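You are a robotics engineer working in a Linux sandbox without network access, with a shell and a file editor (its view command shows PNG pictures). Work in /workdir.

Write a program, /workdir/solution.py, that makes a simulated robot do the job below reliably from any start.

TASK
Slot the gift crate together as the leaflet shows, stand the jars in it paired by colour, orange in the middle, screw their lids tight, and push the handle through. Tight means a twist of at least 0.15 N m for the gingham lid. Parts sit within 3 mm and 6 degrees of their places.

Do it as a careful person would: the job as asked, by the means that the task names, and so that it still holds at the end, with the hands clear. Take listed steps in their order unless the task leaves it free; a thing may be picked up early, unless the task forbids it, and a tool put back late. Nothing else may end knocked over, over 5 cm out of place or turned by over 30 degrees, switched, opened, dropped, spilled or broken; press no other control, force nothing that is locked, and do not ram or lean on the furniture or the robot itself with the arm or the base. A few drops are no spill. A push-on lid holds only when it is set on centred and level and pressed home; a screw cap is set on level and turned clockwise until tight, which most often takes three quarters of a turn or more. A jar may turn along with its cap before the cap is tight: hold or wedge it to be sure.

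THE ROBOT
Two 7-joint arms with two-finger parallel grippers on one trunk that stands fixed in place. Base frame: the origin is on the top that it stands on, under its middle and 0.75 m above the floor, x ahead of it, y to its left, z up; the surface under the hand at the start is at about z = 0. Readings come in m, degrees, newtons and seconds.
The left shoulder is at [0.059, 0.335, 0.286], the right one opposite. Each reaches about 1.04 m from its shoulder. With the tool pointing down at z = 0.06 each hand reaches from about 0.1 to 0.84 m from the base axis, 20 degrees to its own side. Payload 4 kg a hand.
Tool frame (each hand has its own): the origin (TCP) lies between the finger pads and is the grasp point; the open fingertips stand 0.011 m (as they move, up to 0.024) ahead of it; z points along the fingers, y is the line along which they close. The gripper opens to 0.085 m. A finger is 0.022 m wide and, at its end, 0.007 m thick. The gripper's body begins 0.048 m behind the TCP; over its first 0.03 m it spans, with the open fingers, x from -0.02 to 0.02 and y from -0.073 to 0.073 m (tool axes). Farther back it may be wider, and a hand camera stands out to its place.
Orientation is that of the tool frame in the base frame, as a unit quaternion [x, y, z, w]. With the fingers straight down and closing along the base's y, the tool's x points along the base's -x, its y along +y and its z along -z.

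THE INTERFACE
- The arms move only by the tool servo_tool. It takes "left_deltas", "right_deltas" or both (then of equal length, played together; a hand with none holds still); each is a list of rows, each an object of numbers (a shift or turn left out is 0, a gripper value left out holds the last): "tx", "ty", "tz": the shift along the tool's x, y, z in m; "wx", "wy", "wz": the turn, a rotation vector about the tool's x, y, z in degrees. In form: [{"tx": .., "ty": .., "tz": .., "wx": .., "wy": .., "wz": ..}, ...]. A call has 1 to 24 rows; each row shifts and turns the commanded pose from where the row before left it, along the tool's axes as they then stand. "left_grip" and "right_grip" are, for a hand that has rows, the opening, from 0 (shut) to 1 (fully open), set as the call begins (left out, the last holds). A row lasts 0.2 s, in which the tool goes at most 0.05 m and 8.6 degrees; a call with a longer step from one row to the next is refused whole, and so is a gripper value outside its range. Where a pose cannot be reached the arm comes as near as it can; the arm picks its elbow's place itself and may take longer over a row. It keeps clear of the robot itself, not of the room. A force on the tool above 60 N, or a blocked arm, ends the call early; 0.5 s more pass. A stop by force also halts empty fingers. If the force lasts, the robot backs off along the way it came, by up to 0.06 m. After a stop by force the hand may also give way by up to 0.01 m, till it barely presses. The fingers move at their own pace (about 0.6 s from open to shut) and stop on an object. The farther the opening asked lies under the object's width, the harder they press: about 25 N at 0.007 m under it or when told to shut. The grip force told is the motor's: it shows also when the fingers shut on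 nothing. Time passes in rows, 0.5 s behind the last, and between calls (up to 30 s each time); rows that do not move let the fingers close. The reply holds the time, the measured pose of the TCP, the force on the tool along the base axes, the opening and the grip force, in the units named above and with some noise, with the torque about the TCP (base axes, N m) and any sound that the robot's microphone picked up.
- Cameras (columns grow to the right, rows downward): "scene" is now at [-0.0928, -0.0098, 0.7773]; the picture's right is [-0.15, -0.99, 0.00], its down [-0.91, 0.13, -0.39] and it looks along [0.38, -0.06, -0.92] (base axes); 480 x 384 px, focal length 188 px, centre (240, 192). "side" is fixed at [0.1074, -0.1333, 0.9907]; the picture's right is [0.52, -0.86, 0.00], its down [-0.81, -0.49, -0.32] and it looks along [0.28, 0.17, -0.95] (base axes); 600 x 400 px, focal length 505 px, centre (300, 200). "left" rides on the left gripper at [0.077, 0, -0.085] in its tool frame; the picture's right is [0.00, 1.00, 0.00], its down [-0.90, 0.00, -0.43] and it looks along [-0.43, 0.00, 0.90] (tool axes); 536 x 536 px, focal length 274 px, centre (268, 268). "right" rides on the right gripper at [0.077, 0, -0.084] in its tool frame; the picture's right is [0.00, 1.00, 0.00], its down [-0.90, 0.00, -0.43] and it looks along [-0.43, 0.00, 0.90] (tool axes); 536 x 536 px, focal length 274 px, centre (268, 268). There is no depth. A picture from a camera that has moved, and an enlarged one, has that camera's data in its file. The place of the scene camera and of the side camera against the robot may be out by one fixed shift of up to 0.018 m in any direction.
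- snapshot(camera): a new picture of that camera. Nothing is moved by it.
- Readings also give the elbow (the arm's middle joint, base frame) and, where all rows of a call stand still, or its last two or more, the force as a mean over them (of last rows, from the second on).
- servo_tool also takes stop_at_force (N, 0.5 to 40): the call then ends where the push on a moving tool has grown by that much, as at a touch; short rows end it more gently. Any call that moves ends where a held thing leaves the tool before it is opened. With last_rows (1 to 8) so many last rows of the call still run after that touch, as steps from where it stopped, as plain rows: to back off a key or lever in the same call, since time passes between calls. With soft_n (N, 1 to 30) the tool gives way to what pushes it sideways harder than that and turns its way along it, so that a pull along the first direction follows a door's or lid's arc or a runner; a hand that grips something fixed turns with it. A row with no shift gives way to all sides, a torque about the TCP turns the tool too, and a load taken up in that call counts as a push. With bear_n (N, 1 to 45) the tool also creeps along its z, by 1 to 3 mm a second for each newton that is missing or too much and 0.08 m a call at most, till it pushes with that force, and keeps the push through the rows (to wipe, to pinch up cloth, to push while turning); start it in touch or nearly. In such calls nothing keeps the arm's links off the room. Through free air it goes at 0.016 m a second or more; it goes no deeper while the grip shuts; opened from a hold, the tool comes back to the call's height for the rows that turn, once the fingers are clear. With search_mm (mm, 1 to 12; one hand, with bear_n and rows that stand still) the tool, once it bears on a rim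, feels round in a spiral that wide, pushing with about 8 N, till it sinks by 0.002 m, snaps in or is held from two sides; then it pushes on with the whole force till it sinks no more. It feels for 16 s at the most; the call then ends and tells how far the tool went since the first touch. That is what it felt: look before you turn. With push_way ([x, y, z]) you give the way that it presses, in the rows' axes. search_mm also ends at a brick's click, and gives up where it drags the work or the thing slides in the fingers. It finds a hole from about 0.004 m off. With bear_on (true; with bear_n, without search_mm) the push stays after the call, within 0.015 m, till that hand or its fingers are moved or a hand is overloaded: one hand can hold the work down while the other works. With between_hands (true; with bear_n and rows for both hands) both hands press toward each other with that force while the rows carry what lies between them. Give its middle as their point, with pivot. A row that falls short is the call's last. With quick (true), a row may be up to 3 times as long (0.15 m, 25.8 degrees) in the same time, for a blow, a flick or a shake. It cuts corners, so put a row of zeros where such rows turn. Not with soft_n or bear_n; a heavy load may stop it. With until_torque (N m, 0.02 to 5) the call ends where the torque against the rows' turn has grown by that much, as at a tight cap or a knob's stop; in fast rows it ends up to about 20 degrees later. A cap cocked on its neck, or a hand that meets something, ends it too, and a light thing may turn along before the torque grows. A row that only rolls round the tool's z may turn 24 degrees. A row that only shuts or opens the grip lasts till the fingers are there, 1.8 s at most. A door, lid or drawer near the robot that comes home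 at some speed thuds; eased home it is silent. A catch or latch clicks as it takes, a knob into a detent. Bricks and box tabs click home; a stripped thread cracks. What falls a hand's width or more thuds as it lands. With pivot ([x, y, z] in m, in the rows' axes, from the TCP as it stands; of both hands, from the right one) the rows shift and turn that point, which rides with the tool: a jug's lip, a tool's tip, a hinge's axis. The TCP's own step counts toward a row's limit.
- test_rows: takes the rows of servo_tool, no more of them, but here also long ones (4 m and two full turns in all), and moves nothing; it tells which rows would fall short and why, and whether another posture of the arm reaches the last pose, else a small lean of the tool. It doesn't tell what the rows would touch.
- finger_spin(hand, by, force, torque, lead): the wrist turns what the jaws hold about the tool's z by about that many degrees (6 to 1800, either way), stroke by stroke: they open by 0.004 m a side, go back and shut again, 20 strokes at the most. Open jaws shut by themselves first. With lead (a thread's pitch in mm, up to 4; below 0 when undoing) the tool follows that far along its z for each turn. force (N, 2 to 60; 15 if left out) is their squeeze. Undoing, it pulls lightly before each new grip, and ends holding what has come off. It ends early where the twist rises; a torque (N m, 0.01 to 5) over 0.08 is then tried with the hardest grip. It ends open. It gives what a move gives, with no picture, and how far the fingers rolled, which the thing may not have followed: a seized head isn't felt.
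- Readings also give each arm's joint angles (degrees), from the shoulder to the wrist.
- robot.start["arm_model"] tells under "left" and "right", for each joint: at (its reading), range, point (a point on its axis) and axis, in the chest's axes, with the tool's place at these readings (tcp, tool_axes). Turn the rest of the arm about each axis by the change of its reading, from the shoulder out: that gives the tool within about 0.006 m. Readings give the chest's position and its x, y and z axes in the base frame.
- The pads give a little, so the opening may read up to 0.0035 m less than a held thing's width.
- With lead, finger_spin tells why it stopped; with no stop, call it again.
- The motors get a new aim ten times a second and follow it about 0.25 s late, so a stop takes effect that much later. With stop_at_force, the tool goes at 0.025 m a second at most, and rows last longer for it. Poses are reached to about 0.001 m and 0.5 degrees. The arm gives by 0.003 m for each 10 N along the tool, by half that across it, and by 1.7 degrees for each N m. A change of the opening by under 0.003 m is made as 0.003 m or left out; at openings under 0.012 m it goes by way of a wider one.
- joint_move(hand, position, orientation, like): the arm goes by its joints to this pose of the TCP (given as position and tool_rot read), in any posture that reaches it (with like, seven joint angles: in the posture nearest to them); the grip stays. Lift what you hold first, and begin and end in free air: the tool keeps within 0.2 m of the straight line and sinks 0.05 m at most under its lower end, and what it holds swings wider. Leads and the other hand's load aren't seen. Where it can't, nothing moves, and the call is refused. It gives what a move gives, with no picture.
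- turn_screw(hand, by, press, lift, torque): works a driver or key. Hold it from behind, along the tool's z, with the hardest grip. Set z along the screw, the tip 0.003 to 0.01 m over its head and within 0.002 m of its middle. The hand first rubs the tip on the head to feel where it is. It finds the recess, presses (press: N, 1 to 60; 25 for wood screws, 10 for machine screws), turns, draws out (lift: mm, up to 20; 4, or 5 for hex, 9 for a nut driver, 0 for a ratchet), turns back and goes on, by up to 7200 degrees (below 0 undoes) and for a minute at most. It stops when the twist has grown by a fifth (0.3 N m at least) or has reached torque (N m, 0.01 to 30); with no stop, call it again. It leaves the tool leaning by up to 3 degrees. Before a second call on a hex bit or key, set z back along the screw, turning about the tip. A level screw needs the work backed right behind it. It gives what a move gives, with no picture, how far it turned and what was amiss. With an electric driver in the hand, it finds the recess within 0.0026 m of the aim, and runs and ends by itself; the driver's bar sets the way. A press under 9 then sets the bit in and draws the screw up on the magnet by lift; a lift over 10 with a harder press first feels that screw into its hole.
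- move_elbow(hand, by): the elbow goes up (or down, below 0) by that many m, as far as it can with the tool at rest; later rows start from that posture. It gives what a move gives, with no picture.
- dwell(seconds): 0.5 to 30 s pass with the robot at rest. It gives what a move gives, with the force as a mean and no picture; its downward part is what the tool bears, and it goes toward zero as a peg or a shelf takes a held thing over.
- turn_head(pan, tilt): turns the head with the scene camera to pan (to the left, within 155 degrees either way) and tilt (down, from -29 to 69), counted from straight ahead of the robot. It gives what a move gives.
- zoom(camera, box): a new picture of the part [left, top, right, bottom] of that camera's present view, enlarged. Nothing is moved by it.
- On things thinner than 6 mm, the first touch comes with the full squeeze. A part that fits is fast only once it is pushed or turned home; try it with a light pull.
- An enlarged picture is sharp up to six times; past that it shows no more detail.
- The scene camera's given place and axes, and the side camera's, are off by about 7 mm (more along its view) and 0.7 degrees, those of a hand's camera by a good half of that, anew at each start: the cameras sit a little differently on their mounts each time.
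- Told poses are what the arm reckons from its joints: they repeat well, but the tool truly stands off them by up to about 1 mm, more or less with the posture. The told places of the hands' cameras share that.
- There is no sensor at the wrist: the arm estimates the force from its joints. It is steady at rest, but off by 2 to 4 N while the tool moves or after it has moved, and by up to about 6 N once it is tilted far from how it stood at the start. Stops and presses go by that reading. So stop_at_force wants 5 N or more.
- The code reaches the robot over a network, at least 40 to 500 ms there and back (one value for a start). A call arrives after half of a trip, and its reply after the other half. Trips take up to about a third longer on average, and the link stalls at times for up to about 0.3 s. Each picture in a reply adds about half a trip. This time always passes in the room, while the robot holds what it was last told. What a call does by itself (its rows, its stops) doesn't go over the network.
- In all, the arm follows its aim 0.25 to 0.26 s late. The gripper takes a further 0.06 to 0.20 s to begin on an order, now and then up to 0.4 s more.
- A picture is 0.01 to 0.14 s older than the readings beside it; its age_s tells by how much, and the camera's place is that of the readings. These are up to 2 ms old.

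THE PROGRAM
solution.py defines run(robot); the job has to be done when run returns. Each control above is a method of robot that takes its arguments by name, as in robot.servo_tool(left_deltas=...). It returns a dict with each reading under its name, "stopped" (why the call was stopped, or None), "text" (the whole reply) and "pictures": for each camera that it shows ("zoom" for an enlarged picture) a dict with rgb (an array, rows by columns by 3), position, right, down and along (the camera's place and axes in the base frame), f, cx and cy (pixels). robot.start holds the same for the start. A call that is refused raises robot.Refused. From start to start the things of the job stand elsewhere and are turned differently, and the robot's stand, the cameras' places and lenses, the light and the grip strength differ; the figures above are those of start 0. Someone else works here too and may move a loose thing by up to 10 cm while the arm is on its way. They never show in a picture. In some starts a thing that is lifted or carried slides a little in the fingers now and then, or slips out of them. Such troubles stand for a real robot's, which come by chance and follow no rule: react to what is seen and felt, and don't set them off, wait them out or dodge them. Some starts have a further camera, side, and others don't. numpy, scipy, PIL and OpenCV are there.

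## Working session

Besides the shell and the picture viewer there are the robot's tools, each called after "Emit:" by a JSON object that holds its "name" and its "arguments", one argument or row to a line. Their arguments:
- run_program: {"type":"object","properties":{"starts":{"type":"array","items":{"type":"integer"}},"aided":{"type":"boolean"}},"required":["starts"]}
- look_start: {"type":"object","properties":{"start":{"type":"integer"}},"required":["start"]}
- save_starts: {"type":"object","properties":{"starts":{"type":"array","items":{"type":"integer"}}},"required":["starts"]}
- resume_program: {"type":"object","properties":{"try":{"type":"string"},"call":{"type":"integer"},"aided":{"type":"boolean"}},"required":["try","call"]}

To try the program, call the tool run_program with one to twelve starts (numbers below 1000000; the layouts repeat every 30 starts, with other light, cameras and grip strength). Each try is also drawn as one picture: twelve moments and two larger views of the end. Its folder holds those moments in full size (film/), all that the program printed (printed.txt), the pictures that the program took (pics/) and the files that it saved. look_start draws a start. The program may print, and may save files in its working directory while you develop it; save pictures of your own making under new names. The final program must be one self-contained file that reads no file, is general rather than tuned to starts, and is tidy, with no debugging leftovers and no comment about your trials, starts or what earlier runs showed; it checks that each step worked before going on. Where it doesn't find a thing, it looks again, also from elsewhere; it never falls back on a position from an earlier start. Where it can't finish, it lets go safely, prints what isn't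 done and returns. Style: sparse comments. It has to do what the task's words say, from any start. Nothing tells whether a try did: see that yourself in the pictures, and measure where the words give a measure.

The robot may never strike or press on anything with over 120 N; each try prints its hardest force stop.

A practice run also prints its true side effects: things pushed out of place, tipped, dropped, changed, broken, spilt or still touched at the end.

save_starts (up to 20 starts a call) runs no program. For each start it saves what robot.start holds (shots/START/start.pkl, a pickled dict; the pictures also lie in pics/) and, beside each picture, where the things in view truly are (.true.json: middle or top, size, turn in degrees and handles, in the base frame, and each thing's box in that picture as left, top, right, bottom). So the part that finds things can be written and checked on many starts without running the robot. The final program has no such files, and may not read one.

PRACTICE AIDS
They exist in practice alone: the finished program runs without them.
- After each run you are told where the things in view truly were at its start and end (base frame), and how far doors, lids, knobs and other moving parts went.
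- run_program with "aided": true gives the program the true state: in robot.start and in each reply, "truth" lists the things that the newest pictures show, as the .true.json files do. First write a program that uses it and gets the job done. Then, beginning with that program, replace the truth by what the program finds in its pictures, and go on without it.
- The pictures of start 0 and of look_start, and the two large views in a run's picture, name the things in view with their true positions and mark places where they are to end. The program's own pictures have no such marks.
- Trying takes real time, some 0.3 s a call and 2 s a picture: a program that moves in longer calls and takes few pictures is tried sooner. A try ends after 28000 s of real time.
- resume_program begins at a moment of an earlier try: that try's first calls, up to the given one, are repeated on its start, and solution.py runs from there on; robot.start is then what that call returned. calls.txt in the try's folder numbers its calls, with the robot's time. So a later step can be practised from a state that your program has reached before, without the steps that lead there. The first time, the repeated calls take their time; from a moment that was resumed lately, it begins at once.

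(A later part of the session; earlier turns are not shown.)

```bash
cd /workdir; ls; wc -l src/*; cat src/a_geom.py
```

```text
pics
runs
shots
solution.py
src
start0
tools
v
   379 src/a_geom.py
   194 src/b_fit.py
    51 src/base0.py
   383 src/c_find.py
   163 src/d_arm.py
    81 src/dev_motion.py
   160 src/e_plan.py
   641 src/f_job.py
    18 src/run_hand.py
    26 src/run_survey.py
    70 src/z_debug.py
  2166 total
from functools import cached_property, lru_cache

import cv2
import numpy as np
from scipy.optimize import least_squares
from scipy.spatial import ConvexHull
from scipy.spatial.transform import Rotation

MM = 1e-3
DOWN = np.diag([-1.0, 1.0, -1.0])
UP = np.array([0.0, 0.0, 1.0])
MAT = 9 * MM
LEAD, THREAD, TIGHT = 4.5 * MM, 180, 0.15
LID_WIDTH, LID_RELEASE = 42 * MM, 48 * MM


class Trouble(Exception):
    pass


# ---------------------------------------------------------------- geometry

def rot(axis, degrees):
    R, angle, k = np.eye(3), np.radians(degrees), 'xyz'.index(axis)
    R[k - 2, k - 2] = R[k - 1, k - 1] = np.cos(angle)
    R[k - 1, k - 2], R[k - 2, k - 1] = np.sin(angle), -np.sin(angle)
    return R


def spin(vector):
    return Rotation.from_rotvec(vector).as_matrix()


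def spin_of(R):
    return Rotation.from_matrix(R).as_rotvec()


def pose(p=(0, 0, 0), R=np.eye(3)):
    T = np.eye(4)
    T[:3, :3], T[:3, 3] = R, p
    return T


def inverse(T):
    return pose(-T[:3, :3].T @ T[:3, 3], T[:3, :3].T)


def apply(T, points):
    return np.asarray(points, float) @ T[:3, :3].T + T[:3, 3]


def unit(v):
    return v / np.maximum(np.linalg.norm(v, axis=-1, keepdims=True), 1e-12)


def wrap(angle, period=360.0):
    return (angle + period / 2) % period - period / 2


def heading(v):
    return np.degrees(np.arctan2(v[1], v[0]))


def angle_between(a, b):
    return np.degrees(np.arccos(np.clip(unit(a) @ unit(b), -1, 1)))


def facing(yaw, lean_x=0.0, lean_y=0.0):
    return spin(np.radians([lean_x, lean_y, 0])) @ rot('z', yaw) @ DOWN


def frame_of(stance):
    return pose(stance[:3], facing(*stance[3:]))


def angles_of(R, near):
    lean = unit(np.cross(R[:, 2], UP)) * angle_between(R[:, 2], -UP)
    return np.r_[near + wrap(heading(spin(-np.radians(lean)) @ -R[:, 0]) - near), lean[:2]]


def apart(A, B):
    """The distance and the angle between two poses."""
    cosine = (np.trace(A[:3, :3].T @ B[:3, :3]) - 1) / 2
    return np.linalg.norm(A[:3, 3] - B[:3, 3]), np.degrees(np.arccos(np.clip(cosine, -1, 1)))


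def close_to(A, B, distance, degrees):
    return all(np.less(apart(A, B), (distance, degrees)))


def shifted(T, shift, R=np.eye(3)):
    """A pose moved along the base's axes and turned about its own origin."""
    return pose(T[:3, 3] + shift, R @ T[:3, :3])


def x_up(T):
    """The pose turned about its z so that its x points as far up as it can."""
    return T @ pose(R=rot('z', heading(T[2, :2])))


class Solid:
    """A union of convex pieces, each given by its corners."""

    def __init__(self, pieces):
        self.pieces = [np.asarray(piece, float) for piece in pieces]
        self.planes = [np.unique(ConvexHull(piece).equations.round(7), axis=0) for piece in self.pieces]
        self.corners = np.vstack(self.pieces)
        self.reach = np.linalg.norm(self.corners, axis=1).max()

    @cached_property
    def skin(self):
        """Points along the edges of the pieces."""
        points = []
        for piece in self.pieces:
            for a, b in {(min(i, j), max(i, j)) for face in ConvexHull(piece).simplices for i, j in zip(face, np.roll(face, 1))}:
                points.append(np.linspace(piece[a], piece[b], min(int(np.linalg.norm(piece[a] - piece[b]) / 0.005), 30) + 2))
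        points = np.vstack(points)
        return points[np.unique(np.round(points / 0.002), axis=0, return_index=True)[1]]

    def distance(self, points):
        return np.min([(points @ eq[:, :3].T + eq[:, 3]).max(1) for eq in self.planes], axis=0)

    def hides(self, points, eye, grow):
        hidden = np.zeros(len(points), bool)
        for eq in self.planes:
            at_point = points @ eq[:, :3].T + eq[:, 3] - grow
            slope = eq[:, :3] @ eye + eq[:, 3] - grow - at_point
            cross = -at_point / np.where(np.abs(slope) < 1e-12, 1e-12, slope)
            enter = np.where(slope <= -1e-12, cross, 0).max(1)
            leave = np.where(slope > -1e-12, cross, 1).min(1)
            hidden |= np.maximum(enter, 0) < np.minimum(leave, 1)
        return hidden


def gap(a, A, b, B, within):
    """The distance between two posed solids, as far as it is less than within."""
    pairs = [(a, b, inverse(B) @ A), (b, a, inverse(A) @ B)]
    for one, other, T in pairs:
        corners = apply(T, one.corners)
        if (corners.min(0) > other.corners.max(0) + within).any() or (corners.max(0) < other.corners.min(0) - within).any():
            return within
    least = within
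    for one, other, T in pairs:
        points = apply(T, one.skin)
        points = points[((points > other.corners.min(0) - within) & (points < other.corners.max(0) + within)).all(1)]
        least = other.distance(points).min(initial=least)
    return least


def extrude(polygon, thickness):
    return np.array([(x, y, z) for y in (-thickness / 2, thickness / 2) for x, z in polygon], float)


def box(x, y, z):
    return np.array([(a, b, c) for a in x for b in y for c in z], float)


def panel(x0, x1, z0, z1, top=0.0, bottom=0.0):
    lower = [(x0, z0 + bottom), (x0 + bottom, z0), (x1 - bottom, z0), (x1, z0 + bottom)]
    upper = [(x1, z1 - top), (x1 - top, z1), (x0 + top, z1), (x0, z1 - top)]
    return (lower if bottom else lower[1:3]) + (upper if top else upper[1:3])


def both_sides(polygon):
    return [polygon, [(-x, z) for x, z in reversed(polygon)]]


def ring(radius, z, count=32):
    a = np.arange(count) * 2 * np.pi / count
    return np.c_[radius * np.cos(a), radius * np.sin(a), np.full(count, z)]


def rounded_square(half, corner, z, count=32):
    circle = ring(1.15 * half, 0, count)
    core = np.clip(circle, corner - half, half - corner)
    return core + corner * unit(circle - core) + [0, 0, z]


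class Plate(Solid):
    """A flat part: x along it, y through it, z up, origin in its middle. Outlines are in mm, anticlockwise."""

    def __init__(self, name, polygons, thickness=8.0, hole=None):
        every = np.vstack(polygons)
        centre = (every.min(0) + every.max(0)) / 2
        polygons = [(np.array(p, float) - centre) * MM for p in polygons]
        self.name, self.thickness, self.tint = name, thickness * MM, shade
        self.length, self.height = np.ptp(every, axis=0) * MM
        self.turns = [np.eye(3), rot('z', 180)]
        super().__init__([extrude(p, self.thickness) for p in polygons])
        rows = []
        across = np.array([0.0, 1.0, 0.0])
        for polygon in polygons:
            a = np.insert(polygon, 1, 0, axis=1)
            b = np.roll(a, -1, axis=0)
            span = np.linalg.norm(b - a, axis=1)
            way = unit(b - a)
            out = np.cross(across, way)
            for k in range(len(a)):
                line = a[k] + np.outer(np.arange(0.25 * MM, span[k], 0.5 * MM), way[k])
                free = np.r_[0, self.distance(line + 0.3 * MM * out[k]) > 0, 0]
                for i, j in np.flatnonzero(np.diff(free)).reshape(-1, 2):
                    size = (j - i) * 0.5 * MM
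                    count = int(np.ceil(size / (9 * MM)))
                    for n in range(count * (size > 3 * MM)):
                        middle = a[k] + way[k] * (i * 0.5 * MM + size * (n + 0.5) / count)
                        for s in (-1, 1):
                            rows.append([*(middle + across * s * self.thickness / 2), *(way[k] * size / count * 0.35),
                                         *(across * s), *out[k], 20 * MM, self.thickness])
                beside = [a[k] + 0.5 * MM * way[k] + 0.3 * MM * out[k], a[k] - 0.5 * MM * way[k - 1] + 0.3 * MM * out[k - 1]]
                if (self.distance(np.array(beside)) > 0).all():
                    rows.append([*a[k], *(across * self.thickness * 0.3), *out[k - 1], *out[k], span[k - 1], span[k]])
        if hole:
            self.hole = np.array([0, 0, (hole[0] - centre[1]) * MM])
            for out in ring(1, 0, 12)[:, [0, 2, 1]]:
                for s in (-1, 1):
                    rows.append([*(self.hole + out * hole[1] * MM + across * s * self.thickness / 2),
                                 *(np.cross(across, out) * MM), *(across * s), *(across * s), 20 * MM, -20 * MM])
        rows = np.array(rows)
        self.middles, self.halves = rows[:, :3], rows[:, 3:6]
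        self.normals, self.widths = rows[:, 6:12].reshape(-1, 2, 3), rows[:, 12:]
        lengthwise = np.abs(unit(self.halves)[:, 0]) > 0.9
        self.groups = np.where(lengthwise, self.middles[:, 2] > 0, 3 + np.round(self.middles[:, 0] / self.length * 2 * 0.7))

    def edges(self, view, T):
        """Visible edge stubs: middles, half lengths, the sign of the tint's step (0 for any) and groups."""
        eye = apply(inverse(T), view.eye)
        sight = eye - self.middles
        cosine = np.einsum('nkj,nj->nk', self.normals, unit(sight))
        pixels = self.widths * cosine * view.f / np.linalg.norm(sight, axis=1)[:, None]
        outline = (pixels.max(1) > 0) & (pixels.min(1) <= 0) & (cosine.max(1) > 0)
        crease = (pixels.min(1) > 2.5) & (np.einsum('nj,nj->n', *self.normals.transpose(1, 0, 2)) < 0.9)
        keep = np.flatnonzero(outline | crease)
        keep = keep[~self.hides(self.middles[keep], eye, -0.05 * MM)]
        return apply(T, self.middles[keep]), self.halves[keep] @ T[:3, :3].T, np.zeros(len(keep)), self.groups[keep]


class Round(Solid):
    """A turned part about z, origin in its middle, seen by its silhouette and by loops on top. Sizes in mm."""

    def __init__(self, name, pieces, tint, silhouette=None, loops=(), screen=None, folds=1, marks=np.zeros((0, 8))):
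        super().__init__([piece * MM for piece in pieces])
        self.name, self.tint, self.silhouette, self.marks = name, tint, silhouette, marks
        self.loops = [(points * MM, sign) for points, sign in loops]
        self.screen = None if screen is None else Solid([screen * MM])
        self.height = np.ptp(self.corners[:, 2])
        self.turns = [rot('z', 360 * k / folds) for k in range(folds)]

    def edges(self, view, T):
        eye = apply(inverse(T), view.eye)
        rows = [self.marks]
        for number, (points, sign) in enumerate(self.loops):
            sight = unit(eye - points)
            keep = sight[:, 2] > 0.3
            if self.screen:
                keep &= ~self.screen.hides(points, eye, 0)
            if self.silhouette is not None:
                keep &= (sight * unit(points * [1, 1, 0])).sum(1) > 0.2
            halves = (np.roll(points, -1, axis=0) - np.roll(points, 1, axis=0)) * 0.17
            rows.append(np.c_[points, halves, np.full(len(points), sign), np.full(len(points), number)][keep])
        if self.silhouette is not None:
            pixels = view.project(apply(T, self.corners))
            order = cv2.convexHull(pixels.astype(np.float32), clockwise=True, returnPoints=False)[:, 0]
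            for a, b in zip(self.corners[order], self.corners[np.roll(order, -1)]):
                count = int(np.ceil(np.linalg.norm(b - a) / (9 * MM)))
                middles = a + np.outer((np.arange(count) + 0.5) / count, b - a)
                group = 4 + (np.sign(a[2]) if count == 1 and self.height > 0.1 else 0)
                rows.append(np.c_[middles, np.tile([*((b - a) / count * 0.35), self.silhouette, group], (count, 1))])
        rows = np.vstack(rows)
        return apply(T, rows[:, :3]), rows[:, 3:6] @ T[:3, :3].T, rows[:, 6], rows[:, 7]


def checks(size, radius, z):
    """Edge stubs of a gingham pattern with a corner in the middle, in the form that Round keeps them."""
    cells = [(k, (j + 0.5) * size) for k in range(-6, 7) for j in range(-6, 6) if (j + k) % 2 and np.hypot(k, j + 0.5) * size < radius]
    rows = np.array([row for k, v in cells for row in ((k * size, v, z, 0, 0.3 * size, 0, (-1) ** k, 2),
                                                       (v, k * size, z, -0.3 * size, 0, 0, (-1) ** k, 3))])
    return rows * ([MM] * 6 + [1, 1])


def shade(rgb):
    lab = cv2.cvtColor(cv2.GaussianBlur(rgb, (0, 0), 0.6) / 255, cv2.COLOR_RGB2Lab)
    return lab * np.float32([1.0, 1.3, 1.3])


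def redness(rgb):
    r, g, b = cv2.split(cv2.GaussianBlur(rgb, (0, 0), 0.6))
    return 0.15 * np.maximum((r - g) - 1.2 * np.abs(g - b), -20)


def rosiness(rgb):
    r, g, _ = cv2.split(cv2.GaussianBlur(rgb, (0, 0), 0.6))
    return 45 * (r - g) / (r + g + 20)


def reddish(rgb):
    return cv2.morphologyEx(np.clip(redness(rgb), 0, 1), cv2.MORPH_CLOSE, np.ones((5, 5)))


def hue_mask(low, high, saturation, value=(0.1, 2.0)):
    def mask(rgb):
        h, s, v = cv2.split(cv2.cvtColor(cv2.GaussianBlur(rgb, (0, 0), 0.8) / 255, cv2.COLOR_RGB2HSV))
        return ((h - low) % 360 <= high - low) & (s >= saturation[0]) & (s < saturation[1]) & (v > value[0]) & (v < value[1])
    return mask


def plain(rgb):
    return rgb


GREEN, BLUE = hue_mask(65, 165, (0.1, 0.55)), hue_mask(175, 240, (0.1, 0.7))
WHITE = hue_mask(0, 360, (0, 0.17), (0.45, 2.0))
JAMS = {'cherry': hue_mask(-20, 12, (0.5, 2)), 'apricot': hue_mask(14, 45, (0.35, 2)), 'grape': hue_mask(245, 320, (0.3, 2))}

END = Plate('end', [panel(-20, 20, 0, 11, bottom=1.5), panel(-70, 70, 11, 30),
                    *both_sides(panel(60.5, 70, 30, 49, top=1.5)),
                    [(-51.5, 30), (51.5, 30), (51.5, 49), (17.3, 104), (-17.3, 104), (-51.5, 49)],
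                    [(-17.3, 104), (17.3, 104), (16, 118.7), (11, 124.2), (4, 126), (-4, 126), (-11, 124.2), (-16, 118.7)]],
            hole=(111, 6.5))
SIDE = Plate('side', [panel(-98, 98, 19, 38), panel(-79.5, 79.5, 0, 19, bottom=1.5),
                      *both_sides(panel(88.5, 98, 0, 19, bottom=1.5))])
LONG = Plate('long divider', [panel(-79, 79, 0, 15), panel(-23.5, 23.5, 15, 30, top=1.5),
                              *both_sides(panel(32.5, 79, 15, 30, top=1.5))])
SHORT = Plate('short divider', [panel(-51, 51, 15, 30), *both_sides(panel(4.5, 51, 0, 15, bottom=1.5))])
BASE = Plate('base', [panel(-79.5, 79.5, -70, 70), *both_sides(panel(88.5, 100, -70, 70)),
                      *both_sides(panel(79.5, 88.5, 20.5, 70)), *both_sides(panel(79.5, 88.5, -70, -20.5))], 12.0)

JAR = Round('jar', [np.vstack([rounded_square(22, 7.5, z, 16) for z in (-26, 11)] + [ring(18, 16, 16)]),
                    np.vstack([ring(18, 16, 16), ring(18, 26, 16)])], shade,
            loops=[(ring(16.4, 21.4, 24), 0), (rounded_square(20.5, 7, 10, 32), 0)],
            screen=np.vstack([ring(18.5, 14, 16), ring(18.5, 20, 16)]), folds=4)
LID = Round('lid', [np.vstack([ring(21.3, -5.5, 24), ring(21.3, 3.7, 24), ring(20, 5.5, 24)])], redness,
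            silhouette=1, loops=[(ring(19.5, 5.5, 24), -1)], folds=24)
GINGHAM = Round('lid', [LID.corners / MM], rosiness, silhouette=1, marks=checks(3.25, 18, 5.5))
HANDLE = Round('handle', [np.vstack([ring(r, z * s, 16) for r, z in ((6, 98.5), (5, 99.5)) for s in (-1, 1)])], shade, silhouette=0)


# ---------------------------------------------------------------- gripper

def linkage(opening):
    """The finger's joint (y, z in mm, tool frame) for an opening in m."""
    y = opening / 2 / MM + 7.6
    return y, -77.0 + np.sqrt(57.15 ** 2 - (y - 12.7) ** 2)


def tip_reach(opening):
    return (linkage(opening)[1] + 44.6) * MM


def bar(a, b, radius, half_width):
    disc = ring(radius, 0, 8)[:, :2]
    return np.array([(x, y, z) for x in (-half_width, half_width) for y, z in np.vstack([disc + a, disc + b])])


@lru_cache(None)
def gripper_at(millimetres, whole):
    inner = millimetres / 2
    y, z = linkage(millimetres * MM)
    tip = z + 44.6
    swing = np.arcsin((y - 12.7) / 57.15)
    knuckle = np.array([30.6, -82.5]) + 31.7 * np.array([np.sin(swing + 0.97), np.cos(swing + 0.97)])
    outer = np.array([y + 17.7, z - 6.2])
    finger = [box((-11, 11), (inner, inner + 6.5), (tip - 37.5, tip)),
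              box((-7.5, 7.5), (inner + 6.5, inner + 12.8), (z, tip - 6.3)),
              bar((y, z), outer, 6.2, 13.5), bar(outer, knuckle, 6.2, 13.5), bar(knuckle, (30.6, -82.5), 7, 6),
              bar((y, z), (12.7, -77), 6.2, 13.5), bar((0.7 * y + 3.8, 0.7 * z - 23), (12.7, -77), 6.2, 19.5)]
    palm = np.vstack([box((-15, 15), (-21, 21), (-47, -48)), box((-15, 15), (-42, 42), (-78, -100))])
    behind = [np.vstack([ring(39, -95, 12), ring(39, -150, 12)]), np.vstack([ring(52, -150, 12), ring(52, -340, 12)]),
              box((-56, -29), (-13, 13), (-135, -79)), box((60, 96), (-15, 15), (-116, -79)),
              box((35, 70), (-8, 8), (-122, -98)), box((0, 75), (-48, 48), (-182, -150))]
    return Solid([p * MM for p in finger + [p * [1, -1, 1] for p in finger] + [palm] + behind * whole])


def fingers(opening):
    """The part of a hand that its own camera sees."""
    return gripper_at(round(opening / MM), False)


def hand(opening):
    return gripper_at(round(opening / MM), True)
```

```bash
cd /workdir; cat src/b_fit.py
```

```text
# ---------------------------------------------------------------- pictures and model fitting

class Mount:
    """How a hand camera truly sits, relative to where it is told to be, and its white balance."""

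    def __init__(self):
        self.error, self.gain = np.eye(4), np.ones(3, np.float32)


def camera_pose(picture):
    axes = np.array([picture['right'], picture['down'], picture['along']], float).T
    return pose(picture['position'], Rotation.from_matrix(axes).as_matrix())


class View:
    def __init__(self, picture, mount, tool, opening, blockers=()):
        self.rgb = np.ascontiguousarray(picture['rgb'][..., :3]).astype(np.float32)
        self.told = camera_pose(picture)
        self.f, self.centre = picture['f'], np.array([picture['cx'], picture['cy']]) - 0.5
        self.size = np.array(self.rgb.shape[1::-1])
        self.mount, self.tool, self.opening, self.blockers = mount, tool, opening, blockers
        self.layers = {}

    @property
    def frame(self):
        return self.told @ self.mount.error

    @property
    def eye(self):
        return self.frame[:3, 3]

    def project(self, points):
        local = apply(inverse(self.frame), points)
        return self.centre + self.f * local[..., :2] / np.maximum(local[..., 2:], 1e-3)

    def on_level(self, pixels, z):
        rays = np.insert((np.asarray(pixels, float) - self.centre) / self.f, 2, 1, axis=-1) @ self.frame[:3, :3].T
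        return self.eye + rays * (z - self.eye[2]) / np.minimum(rays[..., 2:], -1e-3)

    def sees(self, points, others=(), border=4):
        pixels = self.project(points)
        seen = ((pixels > border) & (pixels < self.size - 1 - border)).all(1)
        solids = [(fingers(self.opening), self.tool, 0.8 * MM)] + [(s, T, 1.5 * MM) for s, T in self.blockers]
        for solid, T, grow in solids + [(s, T, -0.2 * MM) for s, T in others]:
            if seen.any():
                back = inverse(T)
                seen[seen] = ~solid.hides(apply(back, points[seen]), apply(back, self.eye), grow)
        return seen

    def uncovered(self):
        """1 where the picture shows the room rather than the gripper."""
        if 'uncovered' not in self.layers:
            mask = np.zeros(self.rgb.shape[:2], np.uint8)
            mask[2:-2, 2:-2] = 1
            for piece in fingers(self.opening).pieces:
                cv2.fillConvexPoly(mask, cv2.convexHull(self.project(apply(self.tool, piece)).astype(np.int32)), 0)
            self.layers['uncovered'] = cv2.erode(mask, np.ones((9, 9))).astype(np.float32)
        return self.layers['uncovered']

    def sharpness(self, points):
        """Pixels to the millimetre on a level surface at these points."""
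        sight = self.eye - points
        return self.f * MM * np.maximum(sight[..., 2], 0) / (sight ** 2).sum(-1)

    def layer(self, function):
        key = (function, *self.mount.gain)
        if key not in self.layers:
            self.layers[key] = function(self.rgb * self.mount.gain).astype(np.float32).reshape(*self.rgb.shape[:2], -1)
        return self.layers[key]


def sample(image, pixels):
    maps = pixels.reshape(len(pixels), -1, 2).astype(np.float32)
    values = cv2.remap(image, maps, None, cv2.INTER_LINEAR, borderMode=cv2.BORDER_REPLICATE)
    return values.reshape(*pixels.shape[:-1], -1)


def find_edges(view, model, T, reach, others=()):
    """Match the model's visible edges to the picture within reach pixels."""
    points, halves, sign, group = model.edges(view, T)
    if len(points):
        along = (view.project(points + halves) - view.project(points - halves)) / 2
        keep = view.sees(points, others) & (np.linalg.norm(along, axis=1) > 0.5)
        points, along, sign, group = points[keep], along[keep], sign[keep], group[keep]
    if not len(points):
        return None
    pixels = view.project(points)
    normal = unit(along[:, ::-1] * [1, -1])
    steps = np.arange(-np.ceil(reach * 2) - 2, np.ceil(reach * 2) + 3) / 2
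    grid = (pixels[:, None, None] + steps[:, None, None] * normal[:, None, None]
            + np.linspace(-1, 1, 5)[:, None] * along[:, None, None])
    profile = sample(view.layer(model.tint), grid).mean(2)
    slope = profile[:, 2:] - profile[:, :-2]
    strength = np.where(sign[:, None] == 0, np.linalg.norm(slope, axis=2), slope[..., 0] * sign[:, None])
    left, middle, right = strength[:, :-2], strength[:, 1:-1], strength[:, 2:]
    offsets = steps[2:-2]
    merit = np.where((middle >= left) & (middle > right), np.sqrt(np.maximum(middle, 0)), 0)
    best = np.argmax(merit * np.exp(-0.7 * (offsets / reach) ** 2), axis=1)
    rows = np.arange(len(points))
    a, b, c = left[rows, best], middle[rows, best], right[rows, best]
    shift = offsets[best] + 0.25 * np.clip((a - c) / np.minimum(a - 2 * b + c, -1e-6), -1, 1)
    weight = np.clip((merit[rows, best] ** 2 - 0.7) / 2.5, 0, 1)
    return dict(points=points, normal=normal, target=pixels + shift[:, None] * normal, shift=shift, weight=weight,
                group=group)


def fit(model, T, views, free, reach=(6, 4, 2.5, 1.5, 1.5), others=(), axes=np.eye(3), mount=None):
    """Refine a pose on edges. free: expected error along and about the axes, in mm and degrees.

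    With a mount, the camera's seat is refined too. Returns the pose and the share of edges that agree with it."""
    sigma = np.maximum(np.r_[np.array(free[:3]) * MM, np.radians(free[3:])], 1e-7)
    if mount:
        sigma = np.r_[sigma, [5 * MM] * 3, [0.01] * 3]
    start, T = T, T.copy()
    for pixels in reach:
        found = [(view, find_edges(view, model, T, pixels, others)) for view in views]
        found = [(view, e, apply(inverse(T), e['points'])) for view, e in found if e]
        if not found:
            return T, 0.0
        for _ in range(3):
            state = np.r_[(T[:3, 3] - start[:3, 3]) @ axes, spin_of(T[:3, :3] @ start[:3, :3].T) @ axes]
            if mount:
                state = np.r_[state, mount.error[:3, 3], spin_of(mount.error[:3, :3])]
            normal, push = np.diag(sigma ** -2), -state / sigma ** 2
            for view, e, local in found:
                frame, points = view.frame, apply(T, local)
                seen = apply(inverse(frame), points)
                miss = ((view.project(points) - e['target']) * e['normal']).sum(1)
                pull = np.c_[e['normal'], -(e['normal'] * seen[:, :2]).sum(1) / seen[:, 2]] * view.f / seen[:, 2:]
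                world = pull @ frame[:3, :3].T
                J = np.c_[world @ axes, np.cross(points - T[:3, 3], world) @ axes]
                if mount:
                    J = np.c_[J, -pull, -np.cross(seen, pull)]
                weight = e['weight'] / (1 + (miss / (0.3 * pixels)) ** 2) ** 2 / (0.4 * pixels) ** 2
                normal, push = normal + J.T @ (J * weight[:, None]), push - J.T @ (miss * weight)
            step = np.linalg.solve(normal, push)
            T = pose(T[:3, 3] + axes @ step[:3], spin(axes @ step[3:6]) @ T[:3, :3])
            if mount:
                mount.error = mount.error @ pose(step[6:9], spin(step[9:]))
    return T, agreement(model, T, views, others)


def best_fit(model, T, views, free, others=(), axes=np.eye(3), enough=0.8):
    """A fit that also tries poses round about as long as the agreement is less than enough."""
    def fit_from(start):
        return fit(model, start, views, free, (5, 4, 3, 2, 1.5, 1.5), others, axes)

    best = fit_from(T)
    nudges = [(k, sign * free[k]) for k in range(6) for sign in (-1, 1) if free[k] > 1.5]
    for _ in range(3):
        if best[1] >= enough or not nudges:
            break
        better = max((fit_from(shifted(best[0], axes[:, k] * size * MM) if k < 3 else
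                               shifted(best[0], 0, spin(axes[:, k - 3] * np.radians(size)))) for k, size in nudges),
                     key=lambda found: found[1])
        if better[1] < best[1] + 0.02:
            break
        best = better
    return best


def agreement(model, T, views, others=()):
    """How well the pictures bear out the model's edges, 0 to 1. Every group of edges has a say."""
    found = [e for e in (find_edges(view, model, T, 2.0, others) for view in views) if e]
    if not found:
        return 0.0
    marks = np.concatenate([e['weight'] * np.exp(-0.5 * e['shift'] ** 2) for e in found])
    groups = np.concatenate([e['group'] for e in found])
    means = [(marks[groups == g].sum() + 0.5) / (np.sum(groups == g) + 1) for g in np.unique(groups)]
    return np.exp(np.mean(np.log(means))) * min(1, len(marks) / 12)


def weave(view, T, others=()):
    """How far the checks on a lid are turned against its pose, within a quarter turn."""
    grid = np.mgrid[-16:17, -16:17].reshape(2, -1).T * MM
    grid = np.insert(grid[np.hypot(*grid.T) < 16.5 * MM], 2, LID.height / 2, axis=1)
    grid = grid[view.sees(apply(T, grid), others)]
    if len(grid) < 200:
        return None
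    values = sample(view.layer(redness), view.project(apply(T, grid)))[:, 0]
    along = grid @ ring(1, 0, 240)[:120].T
    waves = [np.abs((values - values.mean()) @ np.exp(2j * np.pi * along / period)) for period in np.arange(5.6, 7.5, 0.3) * MM]
    return wrap(1.5 * np.argmax(np.reshape(np.max(waves, axis=0), (2, 60)).prod(0)), 90)


def fit_checks(T, views, free, others=(), axes=np.eye(3), turns=(0, 90, 180, 270)):
    """Fit a lid by its checks, which may lie four ways round unless its turn is known."""
    yaw = next((yaw for yaw in (weave(view, T, others) for view in views) if yaw is not None), None)
    if yaw is None:
        return T, 0.0
    return max((fit(GINGHAM, T @ pose(R=rot('z', yaw + turn)), views, free, (5, 4, 3, 2, 1.5, 1.5), others, axes)
                for turn in turns), key=lambda found: found[1])
```

```bash
cd /workdir; cat src/c_find.py
```

```text
# ---------------------------------------------------------------- finding things

class Chart:
    """Pictures laid over a surface and merged. Rows run along x, columns along y."""

    def __init__(self, views, centre, half, level, cell=1.5 * MM):
        self.cell, self.low = cell, np.asarray(centre[:2]) - half
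        flat = np.indices(np.round(2 * np.asarray(half) / cell).astype(int)).transpose(1, 2, 0) * cell + self.low
        self.points = np.dstack([flat, level(flat) * np.ones(flat.shape[:2])]).astype(np.float32)
        self.sources = []
        for view in views:
            pixels = view.project(self.points).astype(np.float32)
            weight = sample(view.uncovered(), pixels)[..., 0] * np.minimum(view.sharpness(self.points), 1.2) ** 2
            if weight.max() > 0.05:
                self.sources.append((view, pixels, weight[..., None].astype(np.float32)))
        self.weight = sum((weight for _, _, weight in self.sources), np.full((*flat.shape[:2], 1), 0.1, np.float32))

    def mean(self, tint, treat=lambda values: values):
        return sum(treat(sample(view.layer(tint), pixels)) * weight for view, pixels, weight in self.sources) / self.weight

    def grain(self):
        """Edge strength as a vector at twice the angle of the step, so that both senses add up."""
        def doubled(lab):
            gx, gy = cv2.Sobel(lab, -1, 0, 1, scale=0.25), cv2.Sobel(lab, -1, 1, 0, scale=0.25)
            xx, yy, xy = (cv2.transform(p, np.ones((1, 3))) for p in (gx * gx, gy * gy, gx * gy))
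            return np.dstack([xx - yy, 2 * xy]) / (xx + yy + 30)[..., None]
        return self.mean(shade, doubled) + np.zeros(2, np.float32)

    def peaks(self, score, apart, count):
        size = 2 * int(apart / self.cell) + 1
        cells = np.argwhere((score >= cv2.dilate(score, np.ones((size, size)))) & (score > 0))
        cells = cells[np.argsort(-score[tuple(cells.T)])[:count]]
        return [self.points[i, j].astype(float) for i, j in cells]

    def discs(self, radius):
        n = int(radius / self.cell) + 3
        x, y = np.mgrid[-n:n + 1, -n:n + 1]
        band, angle = np.exp(-(np.hypot(x, y) - radius / self.cell) ** 2), 2 * np.arctan2(y, x)
        cosine, sine = cv2.split(self.grain())
        return (cv2.filter2D(cosine, -1, band * np.cos(angle)) + cv2.filter2D(sine, -1, band * np.sin(angle))) / band.sum()

    def rectangles(self, length, width, count):
        """The best places and headings for an outline of this size."""
        grain, (rows, columns) = self.grain(), self.weight.shape[:2]
        a, b, size = length / self.cell / 2, width / self.cell / 2, int(np.hypot(rows, columns))
        found = []
        for yaw in np.arange(0, 180, np.degrees(2 / a)):
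            turn = rot('z', yaw)[:2, :2]
            origin = np.array([rows, columns]) / 2 - turn @ [size / 2, size / 2]
            field = cv2.warpAffine(grain @ np.float32([np.cos(np.radians(2 * yaw)), np.sin(np.radians(2 * yaw))]),
                                   np.c_[turn, origin][::-1], (size, size), flags=cv2.INTER_LINEAR | cv2.WARP_INVERSE_MAP)
            along, ends = cv2.blur(-field, (int(a) | 1, 1)), cv2.blur(field, (1, max(int(1.6 * b), 2) | 1))
            i, j = int(round(a)), int(round(b))
            sides = [along[j + dv:size - j + dv, i + du:size - i + du] for dv in (-j, j) for du in (-i // 2, i // 2)]
            weakest = np.minimum(ends[j:-j, :-2 * i], ends[j:-j, 2 * i:])
            score = np.maximum(np.minimum.reduce(sides), 0) * np.maximum(weakest, 0)
            for _ in range(4):
                _, best, _, (u, v) = cv2.minMaxLoc(score)
                cv2.circle(score, (u, v), 12, 0, -1)
                found.append((best, self.low + self.cell * (origin + turn @ [u + i, v + j]), yaw))
        kept = []
        for best, place, yaw in sorted(found, key=lambda entry: -entry[0]):
            if best > 0.002 and len(kept) < count and not any(
                    np.linalg.norm(place - p) < 0.012 and abs(wrap(yaw - y, 180)) < 12 for p, y in kept):
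                kept.append((place, yaw))
        return kept


def base_pose(x, y, yaw, z=MAT + BASE.thickness / 2):
    return pose([x, y, z], rot('z', yaw) @ rot('x', 90))


def find_base(view, centre, half):
    chart = Chart([view], centre, half, lambda _: MAT + BASE.thickness, 2 * MM)
    fits = [fit(BASE, base_pose(*place, yaw), [view], (8, 8, 8, 3, 3, 4), reach=(first, 6, 4, 2.5, 1.5, 1.5))
            for place, yaw in chart.rectangles(BASE.length, BASE.height, 3) for first in (6, 14)]
    return max(fits + [(None, 0.0)], key=lambda found: found[1])


def calibrate(views, rough):
    """Find the camera's true seat and white balance from several views of the base, and the base's pose."""
    mount, corners = views[0].mount, box((-0.1, 0.1), (0.006,), (-0.07, 0.07))
    views = [view for view in views if view.sees(apply(rough, corners)).sum() >= 3]

    def misses(x):
        mount.error = pose(x[:3], spin(x[3:6]))
        points = apply(base_pose(*x[6:]), corners)
        return np.concatenate([x[:3] * 60, x[3:6] * 30] + [(view.project(points) - seen).ravel() for view, seen in sightings])

    x = np.r_[np.zeros(6), rough[:2, 3], heading(rough[:3, 0])]
    for least in (0.7, 0.8):
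        sightings = []
        for view in views:
            T, score = find_base(view, rough[:2, 3], (0.15, 0.15))
            if score > least:
                turned = pose(R=rot('y', 0 if T[:3, 0] @ rough[:3, 0] > 0 else 180))
                sightings.append((view, view.project(apply(T @ turned, corners))))
        if len(sightings) < 4:
            return rough, 0.0
        x = least_squares(misses, x, x_scale='jac', loss='soft_l1', f_scale=0.5).x
        misses(x)
    T, score = fit(BASE, base_pose(*x[6:]), views, (5, 5, 0.3, 0.1, 0.1, 2), reach=(3, 2, 1.5, 1.5), mount=mount)
    beside = apply(T, box((-0.135, -0.12, 0.12, 0.135), (-0.006,), np.linspace(-0.06, 0.06, 7)))
    felt = np.vstack([sample(view.rgb, view.project(beside[view.sees(beside)])) for view in views])
    gain = np.array([118, 140, 160]) / np.median(felt, axis=0)
    mount.gain = (gain / gain.max()).astype(np.float32)
    return T, score


class Thing:
    """Something on the table. Once it is part of the crate, seat is its pose in the crate's frame."""

    def __init__(self, model, T, score=1.0):
        self.model, self.T, self.score = model, T, score
        self.jam = self.seat = None

    @property
    def place(self):
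        return self.T[:3, 3]

    def overlaps(self, other):
        core = self.model.skin[::7] * 0.7
        inside = other.model.distance(apply(inverse(other.T) @ self.T, np.vstack([core, core / 2]))) < 1 * MM
        return inside.mean() > 0.15


class Crate:
    """The plates that stand in the crate so far, as one model."""

    def __init__(self, parts):
        self.parts, self.tint = parts, shade

    def edges(self, view, T):
        found = []
        for number, part in enumerate(self.parts):
            points, halves, sign, group = part.model.edges(view, T @ part.seat)
            seen = view.sees(points, [(other.model, T @ other.seat) for other in self.parts if other is not part])
            found.append((points[seen], halves[seen], sign[seen], np.full(seen.sum(), number)))
        return [np.concatenate(column) for column in zip(*found)]

    def likeliest(self, views, T, places, others, count):
        """Of these places and yaws near the pose T, the ones that lay most edges on edges."""
        merit = np.zeros(len(places))
        for view in views:
            points, halves = self.edges(view, T)[:2]
            seen = view.sees(points, others)
            if seen.any():
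                normal = unit((view.project(points + halves) - view.project(points - halves))[seen, ::-1] * [1, -1])
                local, image = apply(inverse(T), points[seen]), cv2.GaussianBlur(view.layer(shade), (0, 0), 2)
                pixels = np.array([view.project(apply(pose([*place[:2], 0], rot('z', yaw)), local)) for place, yaw in places])
                step = sample(image, pixels + 1.5 * normal) - sample(image, pixels - 1.5 * normal)
                merit += np.sqrt(np.linalg.norm(step, axis=2)).sum(1)
        return [places[k] for k in np.argsort(-merit)[:count]]


class Room:
    """What is known of the table: the tray, the leaflet, the crate's frame and the things."""

    def __init__(self, views, base):
        self.frame = pose([*base[:2, 3], 0], rot('z', wrap(heading(base[:3, 0]) - 90, 180)))
        self.things = [Thing(BASE, base)]
        self.things[0].seat = base_pose(0, 0, 90)
        self.centre, self.half = np.r_[base[0, 3] + 0.05, base[1, 3]], np.array([0.3, 0.46])
        chart = Chart(views, self.centre, self.half + [0.08, 0], lambda _: MAT, 3 * MM)
        outline = largest_patch(chart.mean(BLUE)[..., 0] > 0.45)
        if outline is None:
            raise Trouble('the tray is not to be seen')
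        middle, size, angle = cv2.minAreaRect((chart.low + outline * chart.cell).astype(np.float32))
        self.tray, self.tray_half = pose([*middle, 0], rot('z', angle)), (np.array(size) + chart.cell) / 2 + 7 * MM
        self.leaflet = self.find_leaflet(views)
        self.fixtures = [Thing(Solid([box((-1, 1), (-1, 1), (-0.1, 0))]), np.eye(4)),
                         Thing(Solid([box(*np.outer(self.tray_half, (-1, 1)), (-0.1, MAT - 0.5 * MM))]), self.tray)]
        self.fixtures += [self.leaflet] if self.leaflet else []

    def find_leaflet(self, views):
        chart = Chart(views, self.centre + [0.22, 0], (0.14, 0.38), lambda _: 0.0, 2 * MM)
        white = (chart.mean(WHITE)[..., 0] > 0.4) & (self.beyond_tray(chart.points) > 0)
        outline = largest_patch(cv2.morphologyEx(white.astype(np.uint8), cv2.MORPH_OPEN, np.ones((2, 2))))
        if outline is None or np.ptp(outline[:, 1]) * chart.cell < 0.15:
            return None
        points = chart.low + outline * chart.cell
        depths = [(points @ rot('z', yaw)[:2, :2], yaw) for yaw in np.arange(-25, 25, 0.5)]
        local, yaw = max(depths, key=lambda entry: np.sum(entry[0][:, 0] < np.percentile(entry[0][:, 0], 2) + 3 * MM))
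        front = np.percentile(local[:, 0], 2)
        foot = local[local[:, 0] < front + 0.012, 1]
        tent = [(x, y, z) for y in (foot.min(), foot.max()) for x, z in ((front, 0), (front + 0.115, 0.28), (front + 0.25, 0))]
        return Thing(Solid([tent]), pose(R=rot('z', yaw)))

    def beyond_tray(self, points):
        local = (points[..., :2] - self.tray[:2, 3]) @ self.tray[:2, :2]
        return (np.abs(local) - self.tray_half).max(-1)

    def floor(self, points, ease=0.012):
        return MAT * np.clip(0.5 - self.beyond_tray(points) / (2 * ease), 0, 1)

    def others(self, *but):
        return [(thing.model, thing.T) for thing in self.things if thing not in but]

    def guesses(self, model, lying, views, centre, half):
        """Poses worth testing; each entry lists the turns that one place may have."""
        def chart(height, cell=1.5 * MM):
            return Chart(views, centre, half, lambda points: self.floor(points) + height, cell)

        def at(place, height, yaws, R=np.eye(3)):
            return [pose([*place[:2], self.floor(place) + height], rot('z', yaw) @ R) for yaw in yaws]

        def patches(chart, tint, radius, count):
            return chart.peaks(cv2.GaussianBlur(chart.mean(tint), (0, 0), radius / chart.cell), 0.018, count)

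        many = 12 if np.prod(half) > 0.03 else 5
        if model is JAR:
            tops = chart(47.4 * MM)
            return [at(p, 26 * MM, range(0, 90, 10)) for p in tops.peaks(tops.discs(16.4 * MM), 0.018, many + 2)]
        if model is LID:
            return [at(p, 5.5 * MM, [0]) for p in patches(chart(8 * MM, 2 * MM), reddish, 0.011, 2 * many)]
        if model is HANDLE:
            return [at(p, z, [yaw], rot('y', 90)) for z in (14 * MM, 6 * MM)[lying:lying + 1]
                    for p, yaw in chart(z).rectangles(0.199, 0.012, many // 2)]
        if model is END and not lying:
            return [at(p, 63 * MM, range(0, 180, 8)) for z in (0.118, 0.09)
                    for p in patches(chart(z, 2 * MM), GREEN, 0.006, many // 2)]
        if model is END:
            return [[T @ pose([0, 0, 0.014]) for T in at(p, 4 * MM, range(0, 360, 8), rot('x', 90))]
                    for p in patches(chart(8 * MM, 3 * MM), GREEN, 0.03, 3)]
        if lying:
            return [at(p, 4 * MM, [yaw + turn], rot('x', 90)) for p, yaw in
                    chart(8 * MM).rectangles(model.length, model.height, many // 2) for turn in (0, 180)]
        return [at(p, model.height / 2, [yaw]) for p, yaw in chart(model.height).rectangles(model.length, 8 * MM, many)]

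    def nearby(self, model, T, but, within=0.04):
        return [(m, P) for m, P in self.others(*but) if np.linalg.norm(P[:2, 3] - T[:2, 3]) < m.reach + model.reach + within]

    def measure(self, model, T, views, but=(), enough=0.0):
        """Fit a model near a pose, on the views that show it best."""
        views, near = best_views(views, apply(T, model.corners[::3]), 4), self.nearby(model, T, but)
        thing = Thing(model, *best_fit(model, T, views, (4.5, 4.5, 4.5, 8, 8, 8), near, T[:3, :3], enough))
        if model is LID and thing.score > 0.25:
            thing.T, thing.score = fit_checks(thing.T, views, (3, 3, 4, 10, 10, 3), near)
        if model is HANDLE:
            thing.T = x_up(thing.T)
        elif isinstance(model, Round):
            self.settle(thing, views, near)
        self.judge(thing, views)
        return thing

    def measure_lid(self, lid, views):
        """Measure a lid whose pose, with its turn, is nearly known."""
        return Thing(LID, *fit_checks(lid.T, views, (2, 2, 2.5, 6, 6, 3), self.nearby(LID, lid.T, [lid]), turns=[0]))

    def seat(self, thing, T, height):
        """Make a thing part of the crate, level at this height."""
        seen = inverse(self.frame) @ T
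        thing.seat = pose([*seen[:2, 3], height], rot('z', heading(seen[:3, 0])))
        thing.T = self.frame @ thing.seat

    def locate_jar(self, jar, views, shift, turn):
        """Measure a jar in its cell, where it may be off by so many mm and degrees."""
        starts = [shifted(jar.T, beside, rot('z', yaw)) for beside in [0, *ring(shift * MM, 0, 6 * (shift > 2))]
                  for yaw in np.arange(-turn, turn + 1, 8)]
        T, score = max((fit(JAR, start, views, (shift, shift, 0, 0, 0, 6), (4, 3, 2, 1.5, 1.5), self.nearby(JAR, jar.T, [jar]))
                        for start in starts), key=lambda found: found[1])
        trace('locate jar', score)  # dbg
        if score > 0.55:
            self.seat(jar, T, jar.seat[2, 3])

    def settle(self, thing, views, near):
        """Stand a jar or lid level on what is under it, if the pictures agree."""
        on_base = BASE.distance(apply(inverse(self.things[0].T), [[*thing.place[:2], MAT + 6 * MM]]))[0] < 0
        z = MAT * (self.beyond_tray(thing.place) < 0) + BASE.thickness * on_base + thing.model.height / 2
        if abs(thing.place[2] - z) < 0.008 and angle_between(thing.T[:3, 2], UP) < 8 and thing.score > 0.4:
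            eye = np.mean([view.eye for view in views], axis=0)
            place = eye + (thing.place - eye) * (z - eye[2]) / (thing.place[2] - eye[2])
            model, level = GINGHAM if thing.model is LID else JAR, pose(place, rot('z', heading(thing.T[:3, 0])))
            T, score = max((fit(model, shifted(level, beside), views, (3, 3, 0, 0, 0, 6), (3, 2, 1.5, 1.5), near)
                            for beside in [0, *ring(2.5 * MM, 0, 4 * (model is JAR))]), key=lambda found: found[1])
            if score > thing.score - 0.25:
                thing.T, thing.score = T, max(score, thing.score)

    def search(self, model, views, count, centre=None, half=None, but=()):
        """Find up to count more things of this kind than the room holds."""
        centre, half = (self.centre, self.half) if centre is None else (centre, np.array([half, half]))
        known = [thing for thing in self.things if thing not in but]

        def distinct(things, least, most):
            kept = []
            for thing in sorted(things, key=lambda thing: -thing.score):
                if thing.score > least and len(kept) < most and not any(map(thing.overlaps, known + kept)):
                    kept.append(thing)
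            return kept

        tried = []
        for lying in (0, 1)[:1 if model in (JAR, LID) else 2]:
            fresh = []
            for poses in self.guesses(model, lying, views, centre, half):
                guess = Thing(model, poses[0])
                if not any(guess.overlaps(thing) for thing in known if thing.model is not BASE):
                    if len(poses) > 1:
                        best = best_views(views, apply(guess.T, model.corners[::3]), 3)
                        guess.T = max(poses, key=lambda T: fit(model, T, best, (4, 4, 1, 1, 1, 3), reach=(4,))[1])
                    fresh.append(self.measure(model, guess.T, views, but))
            tried += [thing if thing.score > 0.72 else self.measure(model, thing.T, views, but, 0.72)
                      for thing in distinct(fresh, 0.25, count + 1)]
            if len(distinct(tried, 0.7, count)) == count:
                break
        LOG.extend((model.name, 0, t.place.round(3), round(t.score, 2), t.jam, t.T) for t in tried)  # dbg
        return distinct(tried, 0.55, count)

    def track(self, thing, views):
        """Measure a loose thing again, or find it nearby if it was moved. Forgets a thing that isn't found."""
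        seen = self.measure(thing.model, thing.T, views, [thing], 0.72)
        if seen.score < 0.55 or seen.jam != thing.jam:
            found = self.search(thing.model, views[-1:], 2, thing.place[:2], 0.16, [thing])
            seen = next((other for other in found if other.jam == thing.jam), None)
        if seen:
            thing.T, thing.score = seen.T, seen.score
        else:
            self.things.remove(thing)
        return seen is not None

    def track_crate(self, views):
        crate = Crate([thing for thing in self.things if thing.seat is not None and isinstance(thing.model, Plate)])

        def fit_from(place, yaw):
            return fit(crate, pose([*place[:2], 0], rot('z', yaw)), views, (4, 4, 1.5, 0.2, 0.2, 2), (8, 5, 3, 2, 1.5, 1.5),
                       self.others(*crate.parts))

        yaw = heading(self.frame[:3, 0])
        frame, score = fit_from(self.frame[:2, 3], yaw)
        if score < 0.6:
            chart = Chart(views, self.frame[:2, 3], (0.24, 0.24), lambda _: MAT + BASE.thickness, 2 * MM)
            starts = [(place, yaw + wrap(turn - 90 - yaw, 180)) for place, turn in chart.rectangles(BASE.length, BASE.height, 4)]
            near = [(self.frame[:3, 3] + [x, y, 0], yaw + turn) for x in np.arange(-4, 5) * 0.004 for y in np.arange(-4, 5) * 0.004
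                    for turn in (-7.5, -5, -2.5, 0, 2.5, 5, 7.5)]
            starts += crate.likeliest(views, self.frame, near, self.others(*crate.parts), 6)
            frame, score = max([(frame, score)] + [fit_from(*start) for start in starts], key=lambda found: found[1])
        trace('crate', score, frame)  # dbg
        if score < 0.45:
            return False
        self.frame = frame
        for thing in self.things:
            if thing.seat is not None:
                thing.T = frame @ thing.seat
        return True

    def unswept(self, points, views):
        """The share of these points that stand over the mat and that no view shows to be clear, as beside a rack."""
        doubtful = (self.beyond_tray(points) < -0.012) & (points[:, 2] < MAT + 0.014)
        for view in views:
            doubtful &= ~(view.sees(points) & (sample(view.layer(BLUE), view.project(points))[:, 0] > 0.5))
        return doubtful.mean()

    def share(self, tint, points, views):
        values = [(sample(view.layer(tint), view.project(points[seen])).mean(), seen.mean() * view.sharpness(points[0]) ** 2)
                  for view in views for seen in [view.sees(points)] if seen.any()]
        return np.average([v for v, _ in values], weights=[w for _, w in values]) if values else 0.0

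    def judge(self, thing, views):
        """Mark down a fit whose colours are wrong or that stands where nothing can."""
        if self.leaflet and self.leaflet.model.distance(apply(inverse(self.leaflet.T), thing.place[None]))[0] < 0:
            thing.score = 0.0
        if thing.model is JAR:
            top = apply(thing.T, np.vstack([ring(r, 0.022, 8) for r in (0.006, 0.012)]))
            shares = {jam: self.share(mask, top, views) for jam, mask in JAMS.items()}
            thing.jam = max(shares, key=shares.get)
            thing.score *= min(1, shares[thing.jam] / 0.3)
        elif thing.model is END:
            thing.score *= min(1, self.share(GREEN, apply(thing.T, box((-0.02, 0, 0.02), (0,), (-0.03, 0, 0.03))), views) / 0.6)


def best_views(views, points, count):
    """The views of one camera that show these points best."""
    merit = {view: view.sharpness(points.mean(0)) * view.sees(points).mean() for view in views}
    ranked = sorted(views, key=merit.get, reverse=True)
    return max(([view for view in ranked if view.mount is mount][:count] for mount in {view.mount for view in views}),
               key=lambda chosen: sum(merit[view] for view in chosen))


def largest_patch(mask):
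    outlines = cv2.findContours(mask.astype(np.uint8), cv2.RETR_EXTERNAL, cv2.CHAIN_APPROX_NONE)[0]
    return max(outlines, key=cv2.contourArea)[:, 0, ::-1] if outlines else None
LOG = []  # dbg
```

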